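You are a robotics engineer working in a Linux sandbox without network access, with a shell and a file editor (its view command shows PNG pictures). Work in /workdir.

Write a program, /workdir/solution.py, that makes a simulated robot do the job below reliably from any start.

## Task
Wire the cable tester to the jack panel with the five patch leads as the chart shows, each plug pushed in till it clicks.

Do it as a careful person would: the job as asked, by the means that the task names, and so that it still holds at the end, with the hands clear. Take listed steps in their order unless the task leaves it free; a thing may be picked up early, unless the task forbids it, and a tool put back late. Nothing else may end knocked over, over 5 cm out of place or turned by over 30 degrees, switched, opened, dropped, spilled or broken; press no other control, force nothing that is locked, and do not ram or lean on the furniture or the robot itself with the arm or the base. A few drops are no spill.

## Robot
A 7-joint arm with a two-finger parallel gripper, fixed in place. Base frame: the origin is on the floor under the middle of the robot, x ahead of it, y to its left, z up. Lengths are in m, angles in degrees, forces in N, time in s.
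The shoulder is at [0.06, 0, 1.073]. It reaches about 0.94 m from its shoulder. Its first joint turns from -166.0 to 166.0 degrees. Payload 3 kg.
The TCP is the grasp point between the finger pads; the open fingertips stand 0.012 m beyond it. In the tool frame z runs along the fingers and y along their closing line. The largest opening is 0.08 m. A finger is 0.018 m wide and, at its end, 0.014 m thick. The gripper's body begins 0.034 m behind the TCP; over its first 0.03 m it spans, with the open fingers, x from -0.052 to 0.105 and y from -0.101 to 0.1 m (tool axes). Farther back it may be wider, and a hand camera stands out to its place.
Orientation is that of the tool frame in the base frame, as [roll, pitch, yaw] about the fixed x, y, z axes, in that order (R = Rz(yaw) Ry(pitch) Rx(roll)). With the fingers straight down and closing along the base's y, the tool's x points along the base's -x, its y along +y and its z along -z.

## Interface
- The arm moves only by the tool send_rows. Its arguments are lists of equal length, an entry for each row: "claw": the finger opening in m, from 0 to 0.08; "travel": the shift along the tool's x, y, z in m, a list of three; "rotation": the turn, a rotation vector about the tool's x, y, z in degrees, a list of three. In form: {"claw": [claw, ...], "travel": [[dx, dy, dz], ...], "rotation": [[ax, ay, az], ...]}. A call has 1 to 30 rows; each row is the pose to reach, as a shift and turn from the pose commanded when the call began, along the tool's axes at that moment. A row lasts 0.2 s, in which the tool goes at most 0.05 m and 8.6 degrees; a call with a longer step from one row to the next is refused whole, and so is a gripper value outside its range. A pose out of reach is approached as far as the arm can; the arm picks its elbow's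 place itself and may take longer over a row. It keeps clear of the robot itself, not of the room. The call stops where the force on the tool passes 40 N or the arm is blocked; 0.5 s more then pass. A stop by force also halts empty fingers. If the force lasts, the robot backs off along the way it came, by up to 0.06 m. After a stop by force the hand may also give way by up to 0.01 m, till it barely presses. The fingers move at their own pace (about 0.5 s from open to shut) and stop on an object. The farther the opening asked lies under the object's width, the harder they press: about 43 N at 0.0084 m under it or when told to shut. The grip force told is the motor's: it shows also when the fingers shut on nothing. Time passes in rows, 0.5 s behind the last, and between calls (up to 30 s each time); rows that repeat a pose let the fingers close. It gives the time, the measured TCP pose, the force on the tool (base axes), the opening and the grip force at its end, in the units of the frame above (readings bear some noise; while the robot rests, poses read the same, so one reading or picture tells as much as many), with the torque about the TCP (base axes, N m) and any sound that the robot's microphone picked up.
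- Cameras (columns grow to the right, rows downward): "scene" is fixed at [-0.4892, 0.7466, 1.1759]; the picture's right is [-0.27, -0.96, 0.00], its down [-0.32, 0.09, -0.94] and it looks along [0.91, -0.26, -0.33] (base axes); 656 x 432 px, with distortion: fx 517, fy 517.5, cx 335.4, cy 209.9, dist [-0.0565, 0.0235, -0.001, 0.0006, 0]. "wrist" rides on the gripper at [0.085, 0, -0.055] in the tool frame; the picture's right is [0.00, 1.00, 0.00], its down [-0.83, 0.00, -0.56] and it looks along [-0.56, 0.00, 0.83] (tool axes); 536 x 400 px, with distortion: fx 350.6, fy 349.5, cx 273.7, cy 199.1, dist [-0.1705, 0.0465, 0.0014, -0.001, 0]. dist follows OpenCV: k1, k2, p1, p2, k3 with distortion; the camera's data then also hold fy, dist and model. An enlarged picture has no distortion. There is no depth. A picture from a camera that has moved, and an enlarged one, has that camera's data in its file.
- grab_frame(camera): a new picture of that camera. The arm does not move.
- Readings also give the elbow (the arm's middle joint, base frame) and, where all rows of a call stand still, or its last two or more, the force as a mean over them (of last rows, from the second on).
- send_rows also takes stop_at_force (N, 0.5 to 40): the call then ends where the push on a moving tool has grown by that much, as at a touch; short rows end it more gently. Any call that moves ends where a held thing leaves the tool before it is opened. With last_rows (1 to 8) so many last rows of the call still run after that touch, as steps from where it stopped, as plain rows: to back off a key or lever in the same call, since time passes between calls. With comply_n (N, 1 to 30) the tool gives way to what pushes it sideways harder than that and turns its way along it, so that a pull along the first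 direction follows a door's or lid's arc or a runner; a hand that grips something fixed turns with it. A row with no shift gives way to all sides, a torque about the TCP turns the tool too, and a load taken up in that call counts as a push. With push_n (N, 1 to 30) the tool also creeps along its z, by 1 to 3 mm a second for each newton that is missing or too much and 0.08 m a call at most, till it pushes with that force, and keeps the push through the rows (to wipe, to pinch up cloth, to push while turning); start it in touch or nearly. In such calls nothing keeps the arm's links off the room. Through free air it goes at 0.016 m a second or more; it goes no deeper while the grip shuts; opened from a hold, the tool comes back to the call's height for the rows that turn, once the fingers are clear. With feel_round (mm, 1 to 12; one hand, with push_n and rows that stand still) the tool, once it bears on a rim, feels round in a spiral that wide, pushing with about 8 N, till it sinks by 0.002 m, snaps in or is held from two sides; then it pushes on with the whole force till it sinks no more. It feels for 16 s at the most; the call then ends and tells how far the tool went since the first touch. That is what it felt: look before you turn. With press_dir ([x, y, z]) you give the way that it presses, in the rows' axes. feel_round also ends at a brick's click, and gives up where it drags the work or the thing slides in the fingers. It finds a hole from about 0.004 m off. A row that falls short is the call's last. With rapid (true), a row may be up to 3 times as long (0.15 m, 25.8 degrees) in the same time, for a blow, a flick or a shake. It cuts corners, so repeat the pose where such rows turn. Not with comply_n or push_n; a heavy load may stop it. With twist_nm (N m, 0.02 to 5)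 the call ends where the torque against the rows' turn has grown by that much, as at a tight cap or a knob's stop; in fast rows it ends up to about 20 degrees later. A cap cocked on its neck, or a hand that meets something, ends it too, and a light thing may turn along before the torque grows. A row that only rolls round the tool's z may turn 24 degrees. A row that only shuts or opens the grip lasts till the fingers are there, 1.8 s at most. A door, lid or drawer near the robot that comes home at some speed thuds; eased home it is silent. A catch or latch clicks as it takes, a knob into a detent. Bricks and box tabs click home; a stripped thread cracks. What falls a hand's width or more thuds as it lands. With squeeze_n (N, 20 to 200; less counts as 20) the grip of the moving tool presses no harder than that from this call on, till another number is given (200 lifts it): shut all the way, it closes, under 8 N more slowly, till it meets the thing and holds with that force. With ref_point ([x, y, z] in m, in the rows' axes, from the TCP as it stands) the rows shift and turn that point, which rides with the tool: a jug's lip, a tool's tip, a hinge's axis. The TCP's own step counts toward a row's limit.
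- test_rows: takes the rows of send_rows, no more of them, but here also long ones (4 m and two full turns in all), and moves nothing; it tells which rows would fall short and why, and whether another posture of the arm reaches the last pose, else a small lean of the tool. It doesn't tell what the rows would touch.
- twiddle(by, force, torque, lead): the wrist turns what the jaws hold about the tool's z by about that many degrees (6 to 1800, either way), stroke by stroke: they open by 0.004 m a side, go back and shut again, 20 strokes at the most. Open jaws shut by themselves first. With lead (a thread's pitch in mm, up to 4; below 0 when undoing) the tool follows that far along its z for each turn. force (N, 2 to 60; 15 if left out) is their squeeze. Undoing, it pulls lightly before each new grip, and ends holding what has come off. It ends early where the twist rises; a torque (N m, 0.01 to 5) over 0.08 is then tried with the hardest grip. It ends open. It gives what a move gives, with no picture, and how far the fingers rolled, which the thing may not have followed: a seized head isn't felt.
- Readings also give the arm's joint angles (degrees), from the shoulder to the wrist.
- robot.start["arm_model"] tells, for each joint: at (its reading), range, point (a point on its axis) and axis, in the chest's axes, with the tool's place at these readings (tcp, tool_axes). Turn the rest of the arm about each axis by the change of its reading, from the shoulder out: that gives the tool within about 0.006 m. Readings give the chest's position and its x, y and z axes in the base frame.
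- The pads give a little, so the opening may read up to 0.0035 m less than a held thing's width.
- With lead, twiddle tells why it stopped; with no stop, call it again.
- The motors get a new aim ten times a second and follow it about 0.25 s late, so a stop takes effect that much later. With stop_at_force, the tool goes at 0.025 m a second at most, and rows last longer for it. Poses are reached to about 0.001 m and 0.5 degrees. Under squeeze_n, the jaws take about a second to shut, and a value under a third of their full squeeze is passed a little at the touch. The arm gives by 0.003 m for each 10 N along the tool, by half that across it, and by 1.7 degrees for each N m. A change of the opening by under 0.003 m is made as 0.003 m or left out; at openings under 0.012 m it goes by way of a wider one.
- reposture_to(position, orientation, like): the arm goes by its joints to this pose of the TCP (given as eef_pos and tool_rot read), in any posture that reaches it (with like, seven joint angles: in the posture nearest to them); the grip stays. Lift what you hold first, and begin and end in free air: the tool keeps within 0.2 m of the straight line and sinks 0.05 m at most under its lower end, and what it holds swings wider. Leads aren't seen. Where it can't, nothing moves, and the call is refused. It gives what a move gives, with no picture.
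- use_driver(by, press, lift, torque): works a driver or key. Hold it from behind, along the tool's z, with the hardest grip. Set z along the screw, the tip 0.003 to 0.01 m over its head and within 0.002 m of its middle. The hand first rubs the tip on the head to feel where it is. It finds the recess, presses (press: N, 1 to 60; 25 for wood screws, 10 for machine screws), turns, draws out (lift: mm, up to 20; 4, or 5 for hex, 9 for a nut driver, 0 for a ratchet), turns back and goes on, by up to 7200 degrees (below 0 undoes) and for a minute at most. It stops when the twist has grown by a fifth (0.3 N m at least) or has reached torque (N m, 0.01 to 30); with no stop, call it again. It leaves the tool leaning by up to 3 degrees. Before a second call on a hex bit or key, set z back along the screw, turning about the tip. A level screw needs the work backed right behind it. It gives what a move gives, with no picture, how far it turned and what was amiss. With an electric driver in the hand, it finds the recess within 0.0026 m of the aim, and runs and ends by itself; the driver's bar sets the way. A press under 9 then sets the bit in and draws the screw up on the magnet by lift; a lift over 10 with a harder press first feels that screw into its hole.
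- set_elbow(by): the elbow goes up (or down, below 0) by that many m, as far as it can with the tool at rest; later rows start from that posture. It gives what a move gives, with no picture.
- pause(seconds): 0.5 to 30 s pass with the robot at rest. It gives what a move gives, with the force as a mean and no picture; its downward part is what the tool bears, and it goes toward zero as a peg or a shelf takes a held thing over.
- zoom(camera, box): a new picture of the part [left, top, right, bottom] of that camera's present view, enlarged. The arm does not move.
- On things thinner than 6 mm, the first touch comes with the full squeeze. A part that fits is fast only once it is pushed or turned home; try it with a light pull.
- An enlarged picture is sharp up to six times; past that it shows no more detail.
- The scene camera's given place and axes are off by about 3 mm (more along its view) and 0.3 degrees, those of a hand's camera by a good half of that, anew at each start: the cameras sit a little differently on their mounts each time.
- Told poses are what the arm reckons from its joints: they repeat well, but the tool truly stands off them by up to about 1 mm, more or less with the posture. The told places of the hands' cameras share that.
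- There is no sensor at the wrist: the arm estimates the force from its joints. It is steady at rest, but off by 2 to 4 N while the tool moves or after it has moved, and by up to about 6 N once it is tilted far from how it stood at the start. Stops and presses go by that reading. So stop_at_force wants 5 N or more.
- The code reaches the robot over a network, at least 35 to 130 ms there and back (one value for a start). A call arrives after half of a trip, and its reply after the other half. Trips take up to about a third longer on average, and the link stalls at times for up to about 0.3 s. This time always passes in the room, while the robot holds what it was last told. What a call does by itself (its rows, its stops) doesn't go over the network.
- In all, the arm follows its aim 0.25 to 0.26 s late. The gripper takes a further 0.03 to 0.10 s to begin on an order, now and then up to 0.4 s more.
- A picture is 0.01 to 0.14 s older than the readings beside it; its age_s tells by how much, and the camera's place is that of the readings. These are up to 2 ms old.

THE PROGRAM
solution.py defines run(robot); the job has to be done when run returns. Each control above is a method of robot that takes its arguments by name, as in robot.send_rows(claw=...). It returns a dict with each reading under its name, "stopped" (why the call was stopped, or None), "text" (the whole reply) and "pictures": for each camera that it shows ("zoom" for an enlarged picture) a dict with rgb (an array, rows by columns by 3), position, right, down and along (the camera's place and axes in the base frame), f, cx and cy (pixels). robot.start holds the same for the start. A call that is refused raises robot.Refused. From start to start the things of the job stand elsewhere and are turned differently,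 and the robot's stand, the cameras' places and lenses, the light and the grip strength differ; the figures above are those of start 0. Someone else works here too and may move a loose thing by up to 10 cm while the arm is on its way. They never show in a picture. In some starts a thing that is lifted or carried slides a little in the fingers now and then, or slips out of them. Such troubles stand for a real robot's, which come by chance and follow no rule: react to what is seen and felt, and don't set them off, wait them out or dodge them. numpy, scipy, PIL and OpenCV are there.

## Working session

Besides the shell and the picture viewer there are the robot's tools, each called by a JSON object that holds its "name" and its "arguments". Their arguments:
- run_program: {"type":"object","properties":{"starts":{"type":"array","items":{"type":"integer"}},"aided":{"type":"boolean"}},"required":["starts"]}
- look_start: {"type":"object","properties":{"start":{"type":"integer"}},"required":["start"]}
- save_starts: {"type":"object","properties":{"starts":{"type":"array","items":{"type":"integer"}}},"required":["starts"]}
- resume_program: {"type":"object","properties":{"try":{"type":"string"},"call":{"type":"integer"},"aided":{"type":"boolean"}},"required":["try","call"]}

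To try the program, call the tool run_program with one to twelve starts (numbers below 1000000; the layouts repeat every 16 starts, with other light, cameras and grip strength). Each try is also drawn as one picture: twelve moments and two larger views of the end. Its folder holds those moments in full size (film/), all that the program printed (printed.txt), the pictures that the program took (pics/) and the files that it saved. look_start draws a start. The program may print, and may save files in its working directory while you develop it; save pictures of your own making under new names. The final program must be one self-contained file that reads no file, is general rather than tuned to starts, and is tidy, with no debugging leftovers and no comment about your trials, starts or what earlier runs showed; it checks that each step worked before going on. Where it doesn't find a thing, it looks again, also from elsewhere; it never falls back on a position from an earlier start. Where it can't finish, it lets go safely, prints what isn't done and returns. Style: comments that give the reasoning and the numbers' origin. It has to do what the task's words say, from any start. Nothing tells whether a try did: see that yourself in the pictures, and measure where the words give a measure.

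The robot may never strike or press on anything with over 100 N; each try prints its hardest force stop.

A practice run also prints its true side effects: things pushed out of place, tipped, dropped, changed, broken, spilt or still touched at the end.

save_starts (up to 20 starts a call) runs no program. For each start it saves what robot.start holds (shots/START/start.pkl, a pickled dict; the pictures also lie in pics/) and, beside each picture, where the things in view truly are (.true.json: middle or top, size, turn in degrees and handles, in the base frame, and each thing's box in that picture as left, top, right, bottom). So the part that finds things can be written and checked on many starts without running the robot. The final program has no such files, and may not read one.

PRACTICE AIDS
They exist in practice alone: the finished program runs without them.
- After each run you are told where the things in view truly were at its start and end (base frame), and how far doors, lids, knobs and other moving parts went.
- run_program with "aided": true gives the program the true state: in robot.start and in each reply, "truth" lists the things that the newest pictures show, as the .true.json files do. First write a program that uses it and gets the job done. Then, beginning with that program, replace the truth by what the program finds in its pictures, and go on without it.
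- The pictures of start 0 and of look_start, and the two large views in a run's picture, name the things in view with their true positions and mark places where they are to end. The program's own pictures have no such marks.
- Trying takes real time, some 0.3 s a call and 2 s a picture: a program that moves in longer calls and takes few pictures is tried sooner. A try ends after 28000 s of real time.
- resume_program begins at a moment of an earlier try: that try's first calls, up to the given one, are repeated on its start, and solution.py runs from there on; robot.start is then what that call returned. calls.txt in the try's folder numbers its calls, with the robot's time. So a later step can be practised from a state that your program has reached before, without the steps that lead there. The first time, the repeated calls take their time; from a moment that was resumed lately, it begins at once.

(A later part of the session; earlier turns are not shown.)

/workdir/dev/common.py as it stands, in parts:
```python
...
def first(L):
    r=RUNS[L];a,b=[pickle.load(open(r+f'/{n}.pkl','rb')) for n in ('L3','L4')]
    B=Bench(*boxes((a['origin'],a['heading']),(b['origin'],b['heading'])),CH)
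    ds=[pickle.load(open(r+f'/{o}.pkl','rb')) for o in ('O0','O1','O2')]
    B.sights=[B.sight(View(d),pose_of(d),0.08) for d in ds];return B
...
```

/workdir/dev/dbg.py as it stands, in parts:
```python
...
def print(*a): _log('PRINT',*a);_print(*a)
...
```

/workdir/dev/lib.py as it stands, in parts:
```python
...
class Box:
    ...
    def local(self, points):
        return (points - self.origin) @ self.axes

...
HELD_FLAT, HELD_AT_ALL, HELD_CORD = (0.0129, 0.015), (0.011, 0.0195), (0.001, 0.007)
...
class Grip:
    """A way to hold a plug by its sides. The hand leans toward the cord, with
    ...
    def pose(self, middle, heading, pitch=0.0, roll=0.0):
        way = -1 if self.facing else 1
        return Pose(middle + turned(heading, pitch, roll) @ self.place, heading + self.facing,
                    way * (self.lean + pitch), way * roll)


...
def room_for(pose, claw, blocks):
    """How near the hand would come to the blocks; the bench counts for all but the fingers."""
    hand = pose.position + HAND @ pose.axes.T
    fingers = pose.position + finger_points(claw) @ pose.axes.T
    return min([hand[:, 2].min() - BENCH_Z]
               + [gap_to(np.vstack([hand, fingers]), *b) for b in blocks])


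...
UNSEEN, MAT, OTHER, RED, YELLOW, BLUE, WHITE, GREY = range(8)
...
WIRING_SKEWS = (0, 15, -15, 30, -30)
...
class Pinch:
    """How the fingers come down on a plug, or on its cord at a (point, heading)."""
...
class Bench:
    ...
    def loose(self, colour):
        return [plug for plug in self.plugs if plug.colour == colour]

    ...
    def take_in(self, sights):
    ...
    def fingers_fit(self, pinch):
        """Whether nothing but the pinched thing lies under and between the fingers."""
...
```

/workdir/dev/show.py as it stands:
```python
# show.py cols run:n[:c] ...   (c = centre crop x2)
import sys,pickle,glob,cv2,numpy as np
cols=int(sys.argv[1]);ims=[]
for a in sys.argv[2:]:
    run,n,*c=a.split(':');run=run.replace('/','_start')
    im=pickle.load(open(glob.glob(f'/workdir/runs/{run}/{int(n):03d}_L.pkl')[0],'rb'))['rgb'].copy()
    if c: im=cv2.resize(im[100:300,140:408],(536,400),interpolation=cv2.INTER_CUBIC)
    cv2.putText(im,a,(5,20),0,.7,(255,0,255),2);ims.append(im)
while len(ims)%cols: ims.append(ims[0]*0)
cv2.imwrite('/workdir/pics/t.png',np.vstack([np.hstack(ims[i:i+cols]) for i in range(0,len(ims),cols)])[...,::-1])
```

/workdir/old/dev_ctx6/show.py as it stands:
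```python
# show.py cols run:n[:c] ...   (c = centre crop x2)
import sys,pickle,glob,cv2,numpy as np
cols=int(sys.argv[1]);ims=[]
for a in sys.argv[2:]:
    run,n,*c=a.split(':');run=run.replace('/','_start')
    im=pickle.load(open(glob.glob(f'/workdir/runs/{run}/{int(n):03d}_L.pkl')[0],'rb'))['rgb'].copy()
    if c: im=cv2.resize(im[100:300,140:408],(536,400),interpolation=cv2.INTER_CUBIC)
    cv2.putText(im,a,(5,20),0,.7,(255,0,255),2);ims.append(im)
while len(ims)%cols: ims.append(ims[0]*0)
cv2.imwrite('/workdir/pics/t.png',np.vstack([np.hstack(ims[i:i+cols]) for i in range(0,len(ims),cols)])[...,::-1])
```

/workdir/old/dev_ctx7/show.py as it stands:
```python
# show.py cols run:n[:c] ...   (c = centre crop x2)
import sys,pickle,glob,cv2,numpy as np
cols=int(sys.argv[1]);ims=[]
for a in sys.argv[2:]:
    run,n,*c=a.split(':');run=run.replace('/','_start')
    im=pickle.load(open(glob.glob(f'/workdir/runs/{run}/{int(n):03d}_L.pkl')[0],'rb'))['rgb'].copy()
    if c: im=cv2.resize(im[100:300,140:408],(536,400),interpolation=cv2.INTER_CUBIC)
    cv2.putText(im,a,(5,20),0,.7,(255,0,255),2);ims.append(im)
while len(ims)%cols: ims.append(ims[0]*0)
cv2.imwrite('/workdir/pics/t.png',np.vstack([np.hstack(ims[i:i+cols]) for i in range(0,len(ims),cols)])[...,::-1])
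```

{"name": "run_program", "arguments": {"starts": [64,76,75,68,73,79,77,65], "aided": true}}

```text
start 64: the program ran to its end; ended at 879 s after 423 calls; force stops 1, the hardest at 40 N; side effects: none; picture: runs/028_start64/film.png
truly, at the start (base frame, m): red patch lead middle [0.281, 0.787, 0.743]; red patch plug middle [0.161, 0.729, 0.746], turned 104.0 degrees; red patch plug middle [0.148, 0.784, 0.746], turned 104.0 degrees; yellow patch lead middle [0.3, 0.542, 0.796]; yellow patch plug middle [0.229, 0.469, 0.747], turned 127.0 degrees; yellow patch plug middle [0.195, 0.514, 0.747], turned 127.0 degrees; white patch lead middle [0.272, 0.456, 0.743]; white patch plug middle [0.353, 0.428, 0.746], turned -118.0 degrees; white patch plug middle [0.327, 0.378, 0.746], turned -118.0 degrees; blue patch lead middle [0.58, 0.277, 0.744]; blue patch plug middle [0.523, 0.228, 0.746], turned 172.0 degrees; blue patch plug middle [0.468, 0.235, 0.746], turned 172.0 degrees; grey patch lead middle [0.681, 0.231, 0.743]; grey patch plug middle [0.635, 0.121, 0.746], turned 165.0 degrees; grey patch plug middle [0.581, 0.136, 0.746], turned 165.0 degrees
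truly, at the end (base frame, m): red patch lead middle [0.369, 0.377, 0.773]; red patch plug middle [0.547, 0.326, 0.785], turned -45.0 degrees; red patch plug middle [0.311, 0.562, 0.785], turned -45.0 degrees; yellow patch lead middle [0.302, 0.422, 0.755]; yellow patch plug middle [0.286, 0.588, 0.785], turned -44.0 degrees; yellow patch plug middle [0.471, 0.403, 0.785], turned -45.0 degrees; white patch lead middle [0.317, 0.422, 0.758]; white patch plug middle [0.336, 0.537, 0.785], turned -44.0 degrees; white patch plug middle [0.445, 0.428, 0.785], turned -45.0 degrees; blue patch lead middle [0.42, 0.353, 0.775]; blue patch plug middle [0.572, 0.301, 0.785], turned -45.0 degrees; blue patch plug middle [0.362, 0.511, 0.785], turned -44.0 degrees; grey patch lead middle [0.342, 0.366, 0.761]; grey patch plug middle [0.387, 0.486, 0.785], turned -45.0 degrees; grey patch plug middle [0.496, 0.377, 0.785], turned -45.0 degrees
All five leads are wired as the chart shows.

start 76: the program ran to its end; ended at 2900 s after 1221 calls; force stops 0; side effects: none; picture: runs/028_start76/film.png
truly, at the start (base frame, m): red patch lead middle [0.264, 0.462, 0.743]; red patch plug middle [0.171, 0.367, 0.746], turned 124.0 degrees; red patch plug middle [0.14, 0.413, 0.746], turned 123.0 degrees; yellow patch lead middle [0.37, 0.395, 0.811]; yellow patch plug middle [0.341, 0.312, 0.747], turned 133.0 degrees; yellow patch plug middle [0.303, 0.353, 0.748], turned 133.0 degrees; white patch lead middle [0.396, 0.23, 0.743]; white patch plug middle [0.512, 0.156, 0.746], turned -154.0 degrees; white patch plug middle [0.462, 0.131, 0.746], turned -154.0 degrees; blue patch lead middle [0.724, 0.062, 0.743]; blue patch plug middle [0.657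, -0.051, 0.746], turned 141.0 degrees; blue patch plug middle [0.614, -0.015, 0.746], turned 141.0 degrees; grey patch lead middle [0.848, -0.069, 0.743]; grey patch plug middle [0.748, -0.158, 0.746], turned 120.0 degrees; grey patch plug middle [0.721, -0.109, 0.746], turned 120.0 degrees
truly, at the end (base frame, m): red patch lead middle [0.435, 0.166, 0.769]; red patch plug middle [0.381, 0.35, 0.786], turned -44.0 degrees; red patch plug middle [0.617, 0.114, 0.785], turned -46.0 degrees; yellow patch lead middle [0.092, 0.619, 0.76]; yellow patch plug middle [0.18, 0.549, 0.756], turned 57.0 degrees; yellow patch plug middle [0.062, 0.532, 0.761], turned 13.0 degrees; white patch lead middle [0.218, 0.714, 0.743]; white patch plug middle [0.344, 0.615, 0.746], turned -155.0 degrees; white patch plug middle [0.162, 0.585, 0.747], turned 152.0 degrees; blue patch lead middle [0.465, 0.123, 0.762]; blue patch plug middle [0.433, 0.299, 0.785], turned -44.0 degrees; blue patch plug middle [0.643, 0.089, 0.785], turned -46.0 degrees; grey patch lead middle [0.436, 0.141, 0.761]; grey patch plug middle [0.566, 0.165, 0.785], turned -47.0 degrees; grey patch plug middle [0.458, 0.274, 0.785], turned -44.0 degrees
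in, as the yellow plug is not where it was.
Trying again, as the yellow plug is not where it was.
Trying again, as the yellow plug is not where it was.
Trying again, as the yellow plug is not where it was.
Trying again, as the yellow plug is not where it was.
Trying again, as the yellow plug is not where it was.
Trying again, as the yellow plug is not where it was.
Trying again, as the yellow plug is not where it was.
Trying again, as the yellow plug is not where it was.
Trying again, as the yellow plug is not where it was.
Trying again, as the yellow plug is not where it was.
Trying again, as the yellow plug is not where it was.
Trying again, as the yellow plug is not where it was.
Trying again, as the yellow plug is not where it was.
Trying again, as the yellow plug is not where it was.
Trying again, as the yellow plug is not where it was.
Trying again, as the yellow plug is not where it was.
Trying again, as the yellow plug is not where it was.
Trying again, as the yellow plug is not where it was.
Trying again, as the yellow plug is not where it was.
Trying again, as the yellow plug is not where it was.
Trying again, as the yellow plug is not where it was.
Trying again, as the yellow plug is not where it was.
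Trying again, as the yellow plug is not where it was.
Trying again, as the yellow plug is not where it was.
Trying again, as the yellow plug is not where it was.
Trying again, as the yellow plug is not where it was.
Trying again, as the yellow plug is not where it was.
Trying again, as the yellow plug is not where it was.
Trying again, as the yellow plug is not where it was.
Trying again, as the yellow plug is not where it was.
Trying again, as the yellow plug is not where it was.
Trying again, as the yellow plug is not where it was.
Trying again, as the yellow plug is not where it was.
Trying again, as the yellow plug is not where it was.
Trying again, as the yellow plug is not where it was.
Trying again, as the yellow plug is not where it was.
Trying again, as the yellow plug is not where it was.
Trying again, as the yellow plug is not where it was.
Trying again, as the yellow plug is not where it was.
Trying again, as the yellow plug is not where it was.
Trying again, as the yellow plug is not where it was.
Trying again, as the yellow plug is not where it was.
Not done: the yellow lead is not in the tester.
Not done: the yellow lead is not in the panel.
Not done: the white lead is not in the tester.
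Not done: the white lead is not in the panel.

start 75: the program ran to its end; ended at 1022 s after 495 calls; force stops 0; side effects: none; picture: runs/028_start75/film.png
truly, at the start (base frame, m): red patch lead middle [0.624, 0.246, 0.744]; red patch plug middle [0.493, 0.214, 0.747], turned 95.0 degrees; red patch plug middle [0.495, 0.269, 0.746], turned 92.0 degrees; yellow patch lead middle [0.63, 0.208, 0.745]; yellow patch plug middle [0.539, 0.118, 0.746], turned 119.0 degrees; yellow patch plug middle [0.504, 0.155, 0.746], turned 124.0 degrees; white patch lead middle [0.558, -0.052, 0.743]; white patch plug middle [0.56, -0.186, 0.746], turned 169.0 degrees; white patch plug middle [0.505, -0.175, 0.746], turned 169.0 degrees; blue patch lead middle [0.632, -0.338, 0.744]; blue patch plug middle [0.532, -0.322, 0.746], turned 104.0 degrees; blue patch plug middle [0.518, -0.267, 0.746], turned 104.0 degrees; grey patch lead middle [0.653, -0.438, 0.743]; grey patch plug middle [0.525, -0.473, 0.746], turned 94.0 degrees; grey patch plug middle [0.522, -0.418, 0.746], turned 94.0 degrees
truly, at the end (base frame, m): red patch lead middle [0.555, -0.091, 0.781]; red patch plug middle [0.617, -0.256, 0.785], turned 90.0 degrees; red patch plug middle [0.617, 0.078, 0.785], turned 91.0 degrees; yellow patch lead middle [0.533, -0.02, 0.77]; yellow patch plug middle [0.617, -0.148, 0.785], turned -91.0 degrees; yellow patch plug middle [0.617, 0.113, 0.785], turned -88.0 degrees; white patch lead middle [0.509, -0.032, 0.757]; white patch plug middle [0.617, -0.112, 0.785], turned -91.0 degrees; white patch plug middle [0.617, 0.041, 0.785], turned -88.0 degrees; blue patch lead middle [0.521, -0.127, 0.765]; blue patch plug middle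 [0.617, 0.006, 0.785], turned -89.0 degrees; blue patch plug middle [0.617, -0.291, 0.785], turned -92.0 degrees; grey patch lead middle [0.509, -0.108, 0.759]; grey patch plug middle [0.617, -0.184, 0.785], turned -91.0 degrees; grey patch plug middle [0.617, -0.03, 0.785], turned -89.0 degrees
Trying again, as the red plug slipped out of the fingers.
Trying again, as the fingers did not get down beside the red plug.
Trying again, as the fingers did not get down beside the red plug.
All five leads are wired as the chart shows.

start 68: the program ran to its end; ended at 685 s after 332 calls; force stops 0; side effects: none; picture: runs/028_start68/film.png
truly, at the start (base frame, m): red patch lead middle [0.297, 0.478, 0.743]; red patch plug middle [0.188, 0.401, 0.746], turned 114.0 degrees; red patch plug middle [0.166, 0.452, 0.746], turned 114.0 degrees; yellow patch lead middle [0.31, 0.413, 0.745]; yellow patch plug middle [0.292, 0.279, 0.747], turned 155.0 degrees; yellow patch plug middle [0.241, 0.303, 0.746], turned 155.0 degrees; white patch lead middle [0.342, 0.307, 0.743]; white patch plug middle [0.436, 0.212, 0.746], turned -147.0 degrees; white patch plug middle [0.389, 0.182, 0.746], turned -147.0 degrees; blue patch lead middle [0.758, 0.095, 0.744]; blue patch plug middle [0.712, -0.028, 0.746], turned 145.0 degrees; blue patch plug middle [0.663, 0.0, 0.746], turned 147.0 degrees; grey patch lead middle [0.801, 0.003, 0.744]; grey patch plug middle [0.813, -0.132, 0.746], turned 174.0 degrees; grey patch plug middle [0.758, -0.12, 0.746], turned 173.0 degrees
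truly, at the end (base frame, m): red patch lead middle [0.435, 0.168, 0.765]; red patch plug middle [0.382, 0.35, 0.785], turned -44.0 degrees; red patch plug middle [0.618, 0.114, 0.785], turned -46.0 degrees; yellow patch lead middle [0.374, 0.203, 0.762]; yellow patch plug middle [0.356, 0.375, 0.785], turned -44.0 degrees; yellow patch plug middle [0.541, 0.191, 0.785], turned -46.0 degrees; white patch lead middle [0.375, 0.185, 0.756]; white patch plug middle [0.407, 0.324, 0.785], turned -44.0 degrees; white patch plug middle [0.516, 0.216, 0.785], turned -46.0 degrees; blue patch lead middle [0.464, 0.122, 0.768]; blue patch plug middle [0.432, 0.299, 0.785], turned -45.0 degrees; blue patch plug middle [0.643, 0.088, 0.785], turned -45.0 degrees; grey patch lead middle [0.434, 0.141, 0.763]; grey patch plug middle [0.567, 0.165, 0.785], turned -45.0 degrees; grey patch plug middle [0.458, 0.273, 0.785], turned -44.0 degrees
All five leads are wired as the chart shows.

start 73: the program ran to its end; ended at 770 s after 368 calls; force stops 0; side effects: none; picture: runs/028_start73/film.png
truly, at the start (base frame, m): red patch lead middle [0.567, 0.293, 0.743]; red patch plug middle [0.436, 0.326, 0.746], turned 64.0 degrees; red patch plug middle [0.463, 0.374, 0.746], turned 64.0 degrees; yellow patch lead middle [0.641, 0.198, 0.743]; yellow patch plug middle [0.509, 0.175, 0.746], turned 89.0 degrees; yellow patch plug middle [0.512, 0.232, 0.746], turned 84.0 degrees; white patch lead middle [0.379, -0.045, 0.743]; white patch plug middle [0.425, -0.17, 0.746], turned -172.0 degrees; white patch plug middle [0.37, -0.178, 0.746], turned -172.0 degrees; blue patch lead middle [0.563, -0.353, 0.743]; blue patch plug middle [0.462,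 -0.324, 0.746], turned 93.0 degrees; blue patch plug middle [0.458, -0.268, 0.746], turned 93.0 degrees; grey patch lead middle [0.635, -0.479, 0.743]; grey patch plug middle [0.506, -0.513, 0.746], turned 93.0 degrees; grey patch plug middle [0.503, -0.457, 0.746], turned 93.0 degrees
truly, at the end (base frame, m): red patch lead middle [0.429, -0.087, 0.774]; red patch plug middle [0.517, -0.256, 0.785], turned -90.0 degrees; red patch plug middle [0.517, 0.078, 0.785], turned -89.0 degrees; yellow patch lead middle [0.408, -0.018, 0.763]; yellow patch plug middle [0.517, 0.114, 0.785], turned -89.0 degrees; yellow patch plug middle [0.517, -0.148, 0.785], turned -91.0 degrees; white patch lead middle [0.395, -0.037, 0.757]; white patch plug middle [0.517, 0.042, 0.785], turned -89.0 degrees; white patch plug middle [0.517, -0.112, 0.785], turned -90.0 degrees; blue patch lead middle [0.425, -0.135, 0.767]; blue patch plug middle [0.517, 0.006, 0.785], turned -90.0 degrees; blue patch plug middle [0.517, -0.292, 0.785], turned -90.0 degrees; grey patch lead middle [0.396, -0.109, 0.757]; grey patch plug middle [0.517, -0.03, 0.785], turned -89.0 degrees; grey patch plug middle [0.517, -0.184, 0.785], turned -91.0 degrees
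All five leads are wired as the chart shows.

start 79: the program ran to its end; ended at 1163 s after 564 calls; force stops 18, the hardest at 66 N; side effects: none; picture: runs/028_start79/film.png
truly, at the start (base frame, m): red patch lead middle [0.254, 0.492, 0.743]; red patch plug middle [0.189, 0.37, 0.746], turned 119.0 degrees; red patch plug middle [0.162, 0.419, 0.746], turned 119.0 degrees; yellow patch lead middle [0.42, 0.514, 0.743]; yellow patch plug middle [0.308, 0.436, 0.746], turned 104.0 degrees; yellow patch plug middle [0.295, 0.49, 0.746], turned 104.0 degrees; white patch lead middle [0.457, 0.243, 0.743]; white patch plug middle [0.548, 0.14, 0.746], turned -165.0 degrees; white patch plug middle [0.494, 0.126, 0.746], turned -165.0 degrees; blue patch lead middle [0.697, 0.07, 0.745]; blue patch plug middle [0.625, 0.047, 0.746], turned 156.0 degrees; blue patch plug middle [0.573, 0.07, 0.746], turned 156.0 degrees; grey patch lead middle [0.763, -0.013, 0.743]; grey patch plug middle [0.67, -0.108, 0.746], turned 124.0 degrees; grey patch plug middle [0.639, -0.062, 0.746], turned 124.0 degrees
truly, at the end (base frame, m): red patch lead middle [0.432, 0.17, 0.779]; red patch plug middle [0.618, 0.114, 0.785], turned -45.0 degrees; red patch plug middle [0.381, 0.35, 0.785], turned -44.0 degrees; yellow patch lead middle [0.402, 0.193, 0.77]; yellow patch plug middle [0.356, 0.376, 0.785], turned -44.0 degrees; yellow patch plug middle [0.541, 0.191, 0.785], turned -45.0 degrees; white patch lead middle [0.393, 0.172, 0.758]; white patch plug middle [0.407, 0.325, 0.785], turned -45.0 degrees; white patch plug middle [0.515, 0.216, 0.785], turned -46.0 degrees; blue patch lead middle [0.467, 0.147, 0.763]; blue patch plug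 middle [0.432, 0.299, 0.785], turned -44.0 degrees; blue patch plug middle [0.643, 0.089, 0.785], turned -45.0 degrees; grey patch lead middle [0.456, 0.121, 0.77]; grey patch plug middle [0.457, 0.273, 0.785], turned -44.0 degrees; grey patch plug middle [0.566, 0.164, 0.784], turned -44.0 degrees
Trying again, as the fingers did not get down beside the blue plug.
Trying again, as the blue plug has turned in the fingers.
Trying again, as the fingers did not get down beside the blue plug.
Trying again, as the yellow plug slipped out of the fingers.
All five leads are wired as the chart shows.

start 77: the program ran to its end; ended at 908 s after 439 calls; force stops 0; side effects: none; picture: runs/028_start77/film.png
truly, at the start (base frame, m): red patch lead middle [0.224, 0.561, 0.743]; red patch plug middle [0.148, 0.453, 0.746], turned 136.0 degrees; red patch plug middle [0.115, 0.485, 0.746], turned 133.0 degrees; yellow patch lead middle [0.316, 0.565, 0.744]; yellow patch plug middle [0.274, 0.435, 0.746], turned 156.0 degrees; yellow patch plug middle [0.264, 0.456, 0.746], turned 169.0 degrees; white patch lead middle [0.327, 0.233, 0.743]; white patch plug middle [0.435, 0.154, 0.746], turned -138.0 degrees; white patch plug middle [0.394, 0.117, 0.746], turned -138.0 degrees; blue patch lead middle [0.634, 0.073, 0.744]; blue patch plug middle [0.582, 0.034, 0.746], turned 175.0 degrees; blue patch plug middle [0.526, 0.038, 0.746], turned 175.0 degrees; grey patch lead middle [0.88, 0.114, 0.743]; grey patch plug middle [0.889, -0.019, 0.746], turned 172.0 degrees; grey patch plug middle [0.834, -0.011, 0.746], turned 172.0 degrees
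truly, at the end (base frame, m): red patch lead middle [0.441, 0.179, 0.769]; red patch plug middle [0.617, 0.114, 0.785], turned -46.0 degrees; red patch plug middle [0.382, 0.35, 0.785], turned -44.0 degrees; yellow patch lead middle [0.376, 0.201, 0.762]; yellow patch plug middle [0.356, 0.376, 0.785], turned -45.0 degrees; yellow patch plug middle [0.541, 0.191, 0.785], turned -45.0 degrees; white patch lead middle [0.371, 0.189, 0.759]; white patch plug middle [0.407, 0.325, 0.785], turned -45.0 degrees; white patch plug middle [0.516, 0.216, 0.785], turned -46.0 degrees; blue patch lead middle [0.47, 0.135, 0.764]; blue patch plug middle [0.433, 0.299, 0.785], turned -44.0 degrees; blue patch plug middle [0.643, 0.089, 0.785], turned -45.0 degrees; grey patch lead middle [0.425, 0.132, 0.761]; grey patch plug middle [0.458, 0.274, 0.785], turned -45.0 degrees; grey patch plug middle [0.567, 0.165, 0.785], turned -45.0 degrees
Trying again, as the fingers missed the blue plug.
All five leads are wired as the chart shows.

start 65: the program ran to its end; ended at 717 s after 363 calls; force stops 0; side effects: none; picture: runs/028_start65/film.png
truly, at the start (base frame, m): red patch lead middle [0.203, 0.663, 0.743]; red patch plug middle [0.15, 0.541, 0.746], turned 145.0 degrees; red patch plug middle [0.104, 0.573, 0.746], turned 145.0 degrees; yellow patch lead middle [0.352, 0.525, 0.766]; yellow patch plug middle [0.263, 0.517, 0.746], turned 122.0 degrees; yellow patch plug middle [0.233, 0.564, 0.746], turned 122.0 degrees; white patch lead middle [0.355, 0.359, 0.743]; white patch plug middle [0.476, 0.304, 0.746], turned -126.0 degrees; white patch plug middle [0.443, 0.259, 0.746], turned -126.0 degrees; blue patch lead middle [0.639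, 0.265, 0.743]; blue patch plug middle [0.587, 0.151, 0.746], turned 156.0 degrees; blue patch plug middle [0.536, 0.174, 0.746], turned 156.0 degrees; grey patch lead middle [0.817, 0.199, 0.743]; grey patch plug middle [0.755, 0.081, 0.746], turned 140.0 degrees; grey patch plug middle [0.712, 0.117, 0.746], turned 140.0 degrees
truly, at the end (base frame, m): red patch lead middle [0.364, 0.38, 0.765]; red patch plug middle [0.311, 0.562, 0.785], turned -44.0 degrees; red patch plug middle [0.547, 0.326, 0.785], turned -46.0 degrees; yellow patch lead middle [0.297, 0.431, 0.757]; yellow patch plug middle [0.285, 0.588, 0.785], turned -43.0 degrees; yellow patch plug middle [0.47, 0.403, 0.785], turned -45.0 degrees; white patch lead middle [0.312, 0.407, 0.759]; white patch plug middle [0.445, 0.428, 0.785], turned -46.0 degrees; white patch plug middle [0.336, 0.537, 0.785], turned -44.0 degrees; blue patch lead middle [0.392, 0.339, 0.764]; blue patch plug middle [0.362, 0.512, 0.785], turned -45.0 degrees; blue patch plug middle [0.572, 0.301, 0.785], turned -46.0 degrees; grey patch lead middle [0.355, 0.343, 0.761]; grey patch plug middle [0.387, 0.486, 0.785], turned -45.0 degrees; grey patch plug middle [0.496, 0.377, 0.785], turned -45.0 degrees
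All five leads are wired as the chart shows.
```

```bash
cd /workdir; for c in yellow white; do python dev/brief.py 028/76 $c | head -12 | cut -c1-240; done; echo; grep -n "STOPPED" runs/028_start79/log.txt runs/028_start64/log.txt | grep -v "stop_at_force\|push_n" | cut -c15-230 | head -8; python dev/brief.py 028/79 blue | cut -c1-240
```

```text
c203  y[-61,106]h170 y[-69,57]h-158 > #44 t80 top21 180,-25,0,tw-21 w12.4 sd short  short 
c227  y[-131,125]h168 y[-51,76]h-151 > #48 t78 top23 0,25,15,tw167 w12.6 LK1 0.14 [-120. -420.] 150 sd ! lay on its side.
c258  y[-44,-553]h-119 y[-106,-427]h149 > #52 t60 top39 0,25,-15,tw186 w13.0 LP1/0.28 ih[-9.9,0.2,8.9],t66,y-89 pF32. ih[-13.,-0.2,10.5],t53,y-90 pF32.5 ih[-14.7,0.2,8.5],t59,y-90 pF31.2 ih[-12.4,0.7,11.2],t42,y-90 pF32.1 LK1/0.18 [-120.  3
c392  y[-5,323]h-100 y[-101,399]h-155 > ! is not where it was.
c406  y[-5,321]h-102 y[-100,399]h-157 > ! is not where it was.
c420  y[-5,323]h-100 y[-102,399]h-155 > ! is not where it was.
c434  y[-5,322]h-100 y[-102,399]h-157 > ! is not where it was.
c448  y[-5,322]h-100 y[-101,399]h-155 > ! is not where it was.
c462  y[-4,322]h-100 y[-101,399]h-157 > ! is not where it was.
c477  y[-5,322]h-100 y[-102,399]h-157 > ! is not where it was.
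c492  y[-5,323]h-100 y[-102,399]h-155 > ! is not where it was.
c506  y[-5,322]h-100 y[-101,399]h-157 > ! is not where it was.
c27  w[-109,-174]h-108 w[-56,-192]h-108 > #15 t90 top13 0,25,30,tw-53 w13.9 LP1/0.28 ih[-0.9,1.1,-2.8],t118,y3 pF20.6 ih[-2.4,0.2,-2.7],t116,y0 pF19.4 ih[-2.1,-0.3,-3.4],t123,y1 pF22.2 ih[-3.5,0.6,-2.1],t110,y0 pF23.3 LK1/0.14 [  0. 360.] 1

79/log.txt:91:[771s #69 c372] STOPPED send_rows [] stopped in row 4: the force on the tool passed its limit at 52 N (the readings are from after the stop); the commanded pose is now [-4.7, 2.4, -8.5] [0.6169, 0.0853,
79/log.txt:92:[773s #69 c373] STOPPED send_rows [] stopped in row 4: the force on the tool passed its limit at 53 N (the readings are from after the stop); the commanded pose is now [-4.0, 4.4, -10.8] [0.6058, 0.0572
79/log.txt:93:[775s #69 c374] STOPPED reposture_to ['position', 'orientation', 'like'] the force on the tool passed its limit at 47 N (the readings are from after the stop); the commanded pose is now the measured one
79/log.txt:94:[776s #69 c375] STOPPED reposture_to ['position', 'orientation', 'like'] the force on the tool passed its limit at 50 N (the readings are from after the stop); the commanded pose is now the measured one
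79/log.txt:95:[778s #70 c377] STOPPED send_rows [] stopped in row 5: the force on the tool passed its limit at 47 N (the readings are from after the stop); the commanded pose is now [3.7, -2.2, -17.5] [0.5068, 0.1241
79/log.txt:96:[780s #70 c378] STOPPED reposture_to ['position', 'orientation', 'like'] the force on the tool passed its limit at 50 N (the readings are from after the stop); the commanded pose is now the measured one
79/log.txt:97:[781s #70 c379] STOPPED reposture_to ['position', 'orientation', 'like'] the force on the tool passed its limit at 59 N (the readings are from after the stop); the commanded pose is now the measured one
79/log.txt:98:[782s #71 c381] STOPPED send_rows [] stopped in row 3: the force on the tool passed its limit at 46 N (the readings are from after the stop); the commanded pose is now [7.2, -6.3, -15.7] [0.4806, 0.1517
c182  b[-53,-350]h-159 b[-74,-298]h-159 > #38 t90 top13 180,-25,0,tw61 w13.5 sd
c207  b[-75,-285]h174 b[-132,-370]h-159 > #42 t90 top13 0,25,15,tw-97 w13.8 LT-1/0.28 ih[-0.3,0.4,0.4],t90,y0 pF21.8 ih[-0.6,-0.1,-0.3],t89,y0 pT25.2 short 
c244  bT b[-148,-209]h-24 > #48 t89 top14 0,25,0,tw12 short  !fingers did not get down be short  short 
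c263  bT b[-147,-208]h-24 > #52 t89 top14 0,25,30,tw42 w14.4 ! has turned in fingers. sd
c288  bT b[-135,-257]h-17 > #56 t90 top13 0,25,0,tw25 !fingers did not get down be
c307  bT b[-145,-242]h-13 > #60 t90 top13 0,-25,0,tw27 w13.5 sd
c329  bT b[-127,-221]h-13 > UNPLUG HEARD  LT-1 0.31 ih[,0.5,-0.2,1.4],t90,y0 pT23.1 short 
c354  bT b[-143,-265]h-15 > #68 t90 top13 0,25,-30,tw-4 w13.8 ih[,0.1,-0.4,-0.4],t90,y-1 pT25. short 
```

```bash
cd /workdir && sed -n 55,125p runs/028_start79/log.txt | sed 's/the force on the tool passed its limit//; s/(the readings are.*now[a-z ]*//; s/| .*//' | cut -c1-150; awk '$1>=364 && $1<=376' runs/028_start79/joints.txt | cut -c1-110; python dev/show.py 3 028/79:68 028/79:69 028/79:70 028/79:71 028/79:73 028/79:78
```

```text
[500s #47 c244] survey 3 seated wP wT gP gT bT  
[511s #48 c247]  close blue sc 0.9 moved [-0.4  1. ] err [-1.4  0.5 -0.5] 1 size [0.014, 0.013, 0.051] tilt 89 [0.74, 0.754]
[511s #48 c247]  take blue 0 25 skew 0  twist 12
[518s #48 c252]   short [ -2.  -0. -13.] 0 [163,-30,-155,162,7,-33,-27]
[518s #48 c252] PRINT Trying again, as the fingers did not get down beside the blue plug.
[522s #48 c254]   short [-0.  1. 42.] 0 [116,-1,-125,159,-88,-12,58]
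[523s #48 c255]   short [ 164. -119.  155.] -28 [118,-2,-126,157,-95,-11,65]
[540s #51 c263] survey 3 seated wP wT gP gT bT  
[555s #52 c267]  close blue sc 0.92 moved [-0.7  0.3] err [-1.7  0.6 -0.5] 1 size [0.014, 0.013, 0.051] tilt 89 [0.74, 0.754]
[555s #52 c267]  take blue 0 25 skew 30  twist 42
[565s #52 c274]   w 0.0144 F 35.9 dz -0.6 [60,30,-43,148,113,35,-138]
[568s #52 c275] PRINT Trying again, as the blue plug has turned in the fingers.
[569s #52 c276]  set down [-87, -320, -27]
[588s #55 c288] survey 3 seated wP wT gP gT bT  
[602s #56 c292]  close blue sc 0.72 moved [0. 0.] err [-0.3 -0.1  0.5] 2 size [0.014, 0.013, 0.051] tilt 90 [0.74, 0.753]
[602s #56 c292]  take blue 0 25 skew 0  twist 25
[609s #56 c298] STOPPED send_rows ['stop_at_force'] stopped in row 7: the force on the tool changed by as much as was asked; the commanded pose now li
[611s #56 c298] PRINT Trying again, as the fingers did not get down beside the blue plug.
[623s #59 c307] survey 3 seated wP wT gP gT bT  
[637s #60 c311]  close blue sc 0.88 moved [-0.4 -0.6] err [-0.2 -0.2  0.5] 1 size [0.014, 0.013, 0.051] tilt 90 [0.74, 0.753]
[637s #60 c311]  take blue 0 -25 skew 0  twist 27
[647s #60 c317]   w 0.0135 F 35.8 dz 1.5 [16,27,-5,134,-11,43,-14]
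[648s #60 c318]  set down [-133, -221, -26]
[664s #63 c329] survey 3 seated wP wT gP gT bT  
[664s #63 c329]  UNPLUG blue tester
[680s #63 c334] HEARD ['heard: pop']
[683s #63 c334]  lay tester -1 0.31
[705s #64 c343]   in hand [ 0.5 -0.2  1.4] tilt 90 yaw 0 w 0.0138
[716s #64 c344]   push 30 4 True [23.1  0.4  0.9] [45,25,2,131,131,-2,-128] 
[721s #64 c347]   short [-214.   60.   87.] 26 [2,12,52,124,163,-33,-167]
[733s #67 c354] survey 3 seated wP wT gP gT bT  
[744s #68 c357]  close blue sc 0.84 moved [-1.4 -0.9] err [-1.5 -0.4  0.5] 1 size [0.014, 0.013, 0.051] tilt 90 [0.74, 0.753]
[744s #68 c357]  take blue 0 25 skew -30  twist -4
[759s #68 c364]   w 0.0138 F 36.4 dz 0.4 [-100,-51,125,143,128,29,-85]
[765s #69 c369]   in hand [ 0.1 -0.4 -0.4] tilt 90 yaw -1 w 0.0138
[770s #69 c370]   push 30 4 True [25.  -0.4  2. ] [-118,-50,126,121,94,45,-102] 
[771s #69 c372] STOPPED send_rows [] stopped in row 4:  at 52 N [-4.7, 2.4, -8.5] [0.6169, 0.0853, 0.8992]
[773s #69 c373] STOPPED send_rows [] stopped in row 4:  at 53 N [-4.0, 4.4, -10.8] [0.6058, 0.0572, 0.9186]
[775s #69 c374] STOPPED reposture_to ['position', 'orientation', 'like']  at 47 N [-4.9, 2.5, -16.1] [0.6055, 0.0734, 0.9326]
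[776s #69 c375] STOPPED reposture_to ['position', 'orientation', 'like']  at 50 N [-5.5, 2.3, -16.7] [0.603, 0.0836, 0.9416]
[778s #70 c377] STOPPED send_rows [] stopped in row 5:  at 47 N [3.7, -2.2, -17.5] [0.5068, 0.1241, 0.97]
[780s #70 c378] STOPPED reposture_to ['position', 'orientation', 'like']  at 50 N [5.4, -5.3, -21.3] [0.498, 0.1299, 0.9745]
[781s #70 c379] STOPPED reposture_to ['position', 'orientation', 'like']  at 59 N [6.1, -3.7, -22.7] [0.495, 0.134, 0.9769]
[782s #71 c381] STOPPED send_rows [] stopped in row 3:  at 46 N [7.2, -6.3, -15.7] [0.4806, 0.1517, 0.9692]
[784s #71 c382] STOPPED reposture_to ['position', 'orientation', 'like']  at 50 N [4.7, -1.7, -7.3] [0.4695, 0.1723, 0.9707]
[786s #71 c383] STOPPED reposture_to ['position', 'orientation', 'like']  at 49 N [6.6, -4.6, -16.0] [0.4706, 0.17, 0.9776]
[787s #72 c385] STOPPED send_rows [] stopped in row 3:  at 46 N [10.0, -10.3, -16.8] [0.4525, 0.192, 0.9607]
[788s #72 c386] STOPPED reposture_to ['position', 'orientation', 'like']  at 59 N [12.3, -9.0, -17.6] [0.4494, 0.196, 0.9566]
[791s #73 c389] STOPPED send_rows [] stopped in row 4:  at 46 N [3.5, 4.4, -9.7] [0.4443, 0.1281, 0.9661]
[795s #73 c390] STOPPED reposture_to ['position', 'orientation', 'like']  at 47 N [1.4, 8.4, -13.7] [0.442, 0.1085, 0.9638]
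[796s #74 c392] STOPPED send_rows [] stopped in row 3:  at 66 N [6.7, -5.3, -8.0] [0.4242, 0.1308, 0.958]
[797s #74 c393] STOPPED reposture_to ['position', 'orientation', 'like']  at 53 N [15.5, -4.1, -20.2] [0.4146, 0.1427, 0.958]
[798s #75 c395] STOPPED send_rows [] stopped in row 6:  at 53 N [-8.7, 5.1, -15.9] [0.5536, 0.1225, 0.9717]
[806s #75 c396] STOPPED reposture_to ['position', 'orientation', 'like']  at 55 N [-5.3, 4.7, -9.9] [0.5744, 0.1185, 0.9637]
[812s #76 c398]   short [ -7.  -1. -15.] 1 [36,0,34,120,0,64,0]
[816s #77 c401] survey 7 seated wP wT gP gT bT bP  
[832s #78 c405]  close yellow sc 0.92 moved [0.9 0.6] err [2.2 1.1 0.5] -1 size [0.014, 0.013, 0.051] tilt 90 [0.74, 0.753]
[832s #78 c405]  take yellow 180 -25 skew -30  twist -81
[846s #78 c414]   w 0.0138 F 35.8 dz 0.3 [106,41,-36,127,-8,20,102]
[848s #78 c415]  set down [-35, 291, -26]
[867s #81 c427] survey 3 seated wP wT gP gT bT bP  
[884s #82 c432]  close yellow sc 0.92 moved [-0.8 -0.7] err [ 0.4  0.6 -0.5] 1 size [0.014, 0.013, 0.051] tilt 88 [0.74, 0.754]
[884s #82 c432]  take yellow 0 25 skew 0  twist 107
[895s #82 c439]   w 0.0135 F 36.6 dz -0.2 [53,36,18,121,20,37,-132]
[895s #82 c439]  lay panel 1.0 0.28
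[919s #83 c449]   in hand [0.7 0.5 1.6] tilt 93 yaw 0 w 0.0135
[924s #83 c450]   push 30 4 True [23.9 -0.7  0.3] [-7,30,34,138,58,-8,-84] 
[937s #86 c459] survey 3 seated wP wT gP gT bT bP yP  
[946s #87 c462]  close yellow sc 0.91 moved [-0.8 -0.7] err [-1.3  0.   0.5] -1 size [0.014, 0.013, 0.051] tilt 90 [0.74, 0.753]
[946s #87 c462]  take yellow 0 25 skew 0  twist 48
[957s #87 c469]   w 0.0135 F 36.5 dz -0.3 [92,23,-38,155,115,32,-151]
364 send_rows [-100, -51, 125, 143, 128, 29, -85] [0.4963, 0.0446, 0.7574] [-1.0, -0.2, 0.3]
365 send_rows [-112, -38, 117, 130, 89, 44, -105] [0.6099, 0.0568, 0.8599] [-2.8, 3.8, -1.3]
366 send_rows [-120, -47, 126, 125, 99, 45, -110] [0.6203, 0.0646, 0.7939] [-1.1, -0.7, -0.2]
367 send_rows [-120, -47, 126, 125, 98, 45, -109] [0.6203, 0.0661, 0.794] [-1.5, -1.0, 1.1]
368 send_rows [-119, -47, 126, 125, 99, 44, -110] [0.62, 0.0656, 0.7939] [-2.0, 1.6, 0.8]
370 send_rows [-118, -50, 126, 121, 94, 45, -102] [0.638, 0.083, 0.7959] [0.8, -0.9, -1.7]
371 send_rows [-118, -50, 126, 121, 94, 45, -102] [0.638, 0.083, 0.7959] [0.0, 0.3, 0.4]
372 send_rows [-105, -36, 111, 129, 78, 45, -94] [0.6169, 0.0853, 0.8992] [-4.7, 2.4, -8.5]
373 send_rows [-98, -40, 103, 131, 67, 46, -72] [0.6058, 0.0572, 0.9186] [-4.0, 4.4, -10.8]
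374 reposture_to [-93, -40, 100, 131, 65, 44, -70] [0.6055, 0.0734, 0.9326] [-4.9, 2.5, -16.1]
375 reposture_to [-89, -41, 98, 132, 64, 41, -70] [0.603, 0.0836, 0.9416] [-5.5, 2.3, -16.7]
```

View /workdir/pics/t.png

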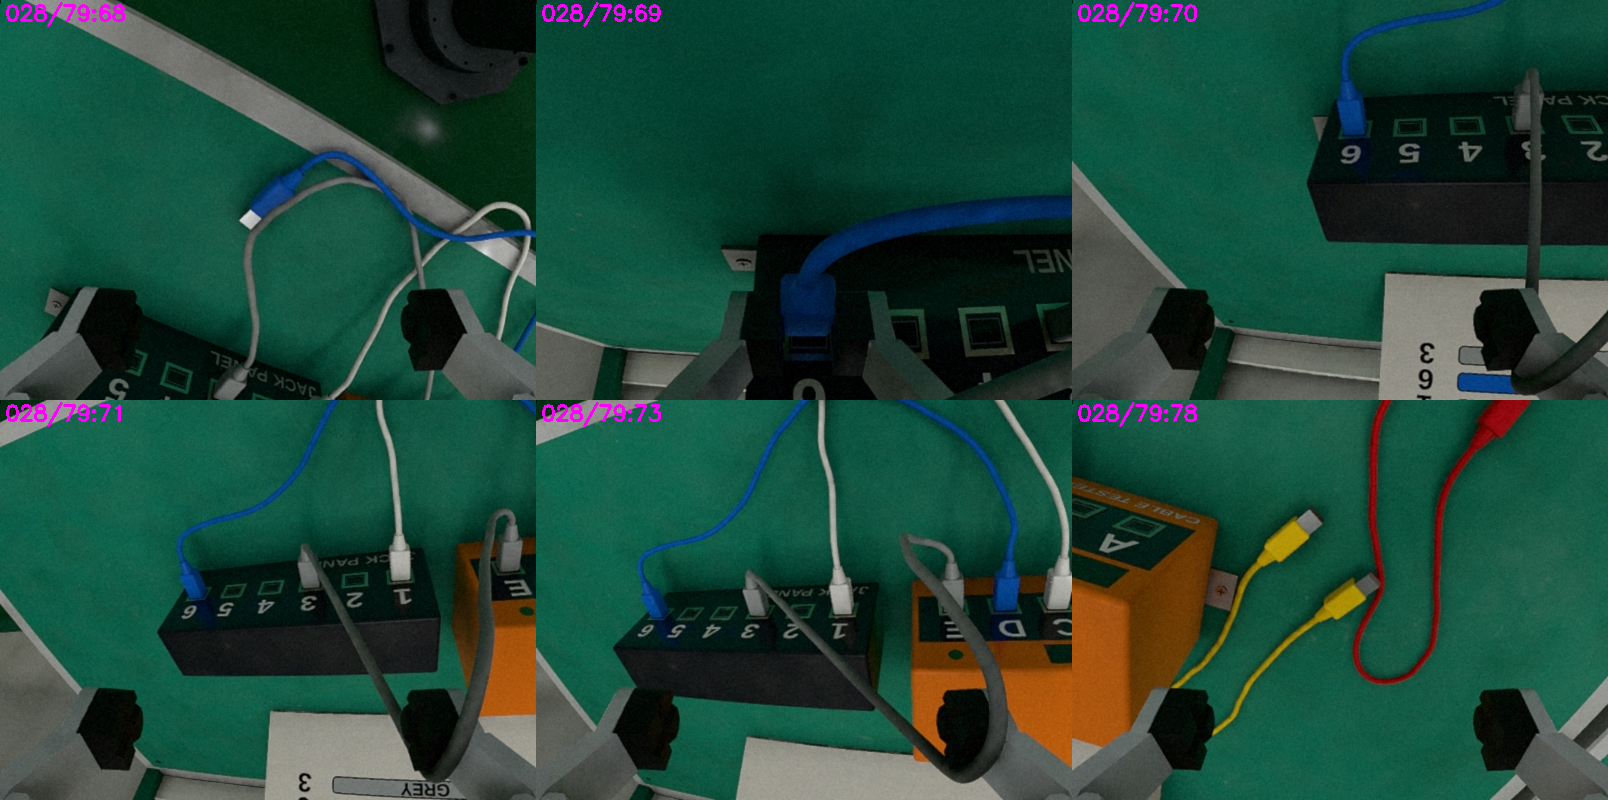

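```bash
cd /workdir
grep -B3 -A3 "passed its" runs/028_start64/log.txt | sed 's/(the readings are.*now[a-z ]*//; s/| .*//' | cut -c1-170; grep -n "#1[0-5] " runs/028_start76/log.txt | head -5 | cut -c1-240; grep "not where" runs/028_start76/log.txt | head -2; python dev/show.py 3 028/76:14 028/76:15 028/76:52 028/76:73 028/76:75 028/76:76; python - <<'E'
exec(open('/workdir/dev/common.py').read())
B=first(12);B.take_in(B.sights)
for p in B.loose(YELLOW):
  for lean in (-20,-25,-30,-35):
    print(np.round(B.tester.local(p.middle)*1000),lean,[(s,round(1000*room_for(k.pose,k.claw,B.box_blocks)),bool(B.fingers_fit(k)),round(k.pose.twist)) for s in WIRING_SKEWS for k in [Pinch(p,Grip(0,lean),s)]])
E
```

```text
[384s #35 c189]   push 30 7 True [21.1  0.3  0.2] [-125,-32,165,130,-53,-11,53] 
[387s #35 c191]   short [ -7.  -6. 126.] 1 [-125,-31,164,132,-54,-11,54]
[388s #35 c192]   short [ 103. -292.  238.] -30 [-125,-30,164,132,-54,-10,54]
[388s #35 c193] STOPPED reposture_to ['position', 'orientation', 'like'] the force on the tool passed its limit at 40 N [1.1, 0.8, 2.5] [0.4882, 0.3849, 0.8516]
[414s #40 c204] survey 5 seated yP yT wT wP  
[427s #41 c207]  close blue sc 0.93 moved [-1.5 -0.2] err [ 0.4 -0.6  0.5] 0 size [0.014, 0.013, 0.051] tilt 90 [0.74, 0.753]
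[427s #41 c207]  take blue 0 25 skew 30  twist -99
--
[863s #75 c413]   push 30 4 True [24.5  1.5  1.2] [57,34,4,119,-68,9,81] 
[879s #78 c423] survey 3 seated yP yT wT wP bT bP gT gP rP rT  
[879s #78 c423] PRINT All five leads are wired as the chart shows.
[879s #78 c423] end; real 1167 cpu 122 repostures 40 {'stopped in row #: it sank and bears again, or is held from two sides; the commanded pose i': 10, 'stopped in row #:
1:[28s #14 c27] survey 3 seated  | r[-144,197]h166 r[-133,253]h166 y[-64,36]h177 y[-60,92]h-179 b[-110,-386]h-175 b[-105,-443]h-175 w[-109,-174]h-108 w[-56,-192]h-108 g[-99,-530]h164 g[-116,-584]h164
2:[44s #15 c30]  close white sc 0.9 moved [-1.1 -2. ] err [-0.7 -0.5  0.5] 0 size [0.014, 0.013, 0.051] tilt 90 [0.74, 0.753]
3:[44s #15 c30]  take white 0 25 skew 30  twist -53
4:[56s #15 c37]   w 0.0139 F 31.8 dz -0.3 [-104,-38,132,155,-17,-12,88]
5:[56s #15 c37]  lay panel 1.0 0.28
[919s #74 c397] PRINT Trying again, as the yellow plug is not where it was.
[952s #78 c411] PRINT Trying again, as the yellow plug is not where it was.
[-68.  37. -37.] -20 [(0, 0, True, 175), (15, 0, True, 190), (-15, 0, False, 160), (30, 0, True, 205), (-30, 0, False, 146)]
[-68.  37. -37.] -25 [(0, 0, True, 175), (15, 0, True, 190), (-15, 0, False, 160), (30, 0, True, 205), (-30, 0, False, 146)]
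[-68.  37. -37.] -30 [(0, 3, True, 175), (15, 1, True, 190), (-15, 1, False, 160), (30, 3, True, 205), (-30, 4, False, 146)]
[-68.  37. -37.] -35 [(0, 12, True, 175), (15, 10, True, 190), (-15, 9, False, 160), (30, 12, True, 205), (-30, 12, False, 146)]
[-65.  93. -37.] -20 [(0, 0, True, 166), (15, 0, True, 181), (-15, 0, True, 151), (30, 4, True, 195), (-30, 0, True, 136)]
[-65.  93. -37.] -25 [(0, 0, True, 166), (15, 0, True, 181), (-15, 0, True, 151), (30, 1, True, 195), (-30, 0, True, 136)]
[-65.  93. -37.] -30 [(0, 1, True, 166), (15, 1, True, 181), (-15, 1, True, 151), (30, 1, True, 195), (-30, 1, True, 136)]
[-65.  93. -37.] -35 [(0, 9, True, 166), (15, 7, True, 181), (-15, 7, True, 151), (30, 8, True, 195), (-30, 9, True, 136)]
```

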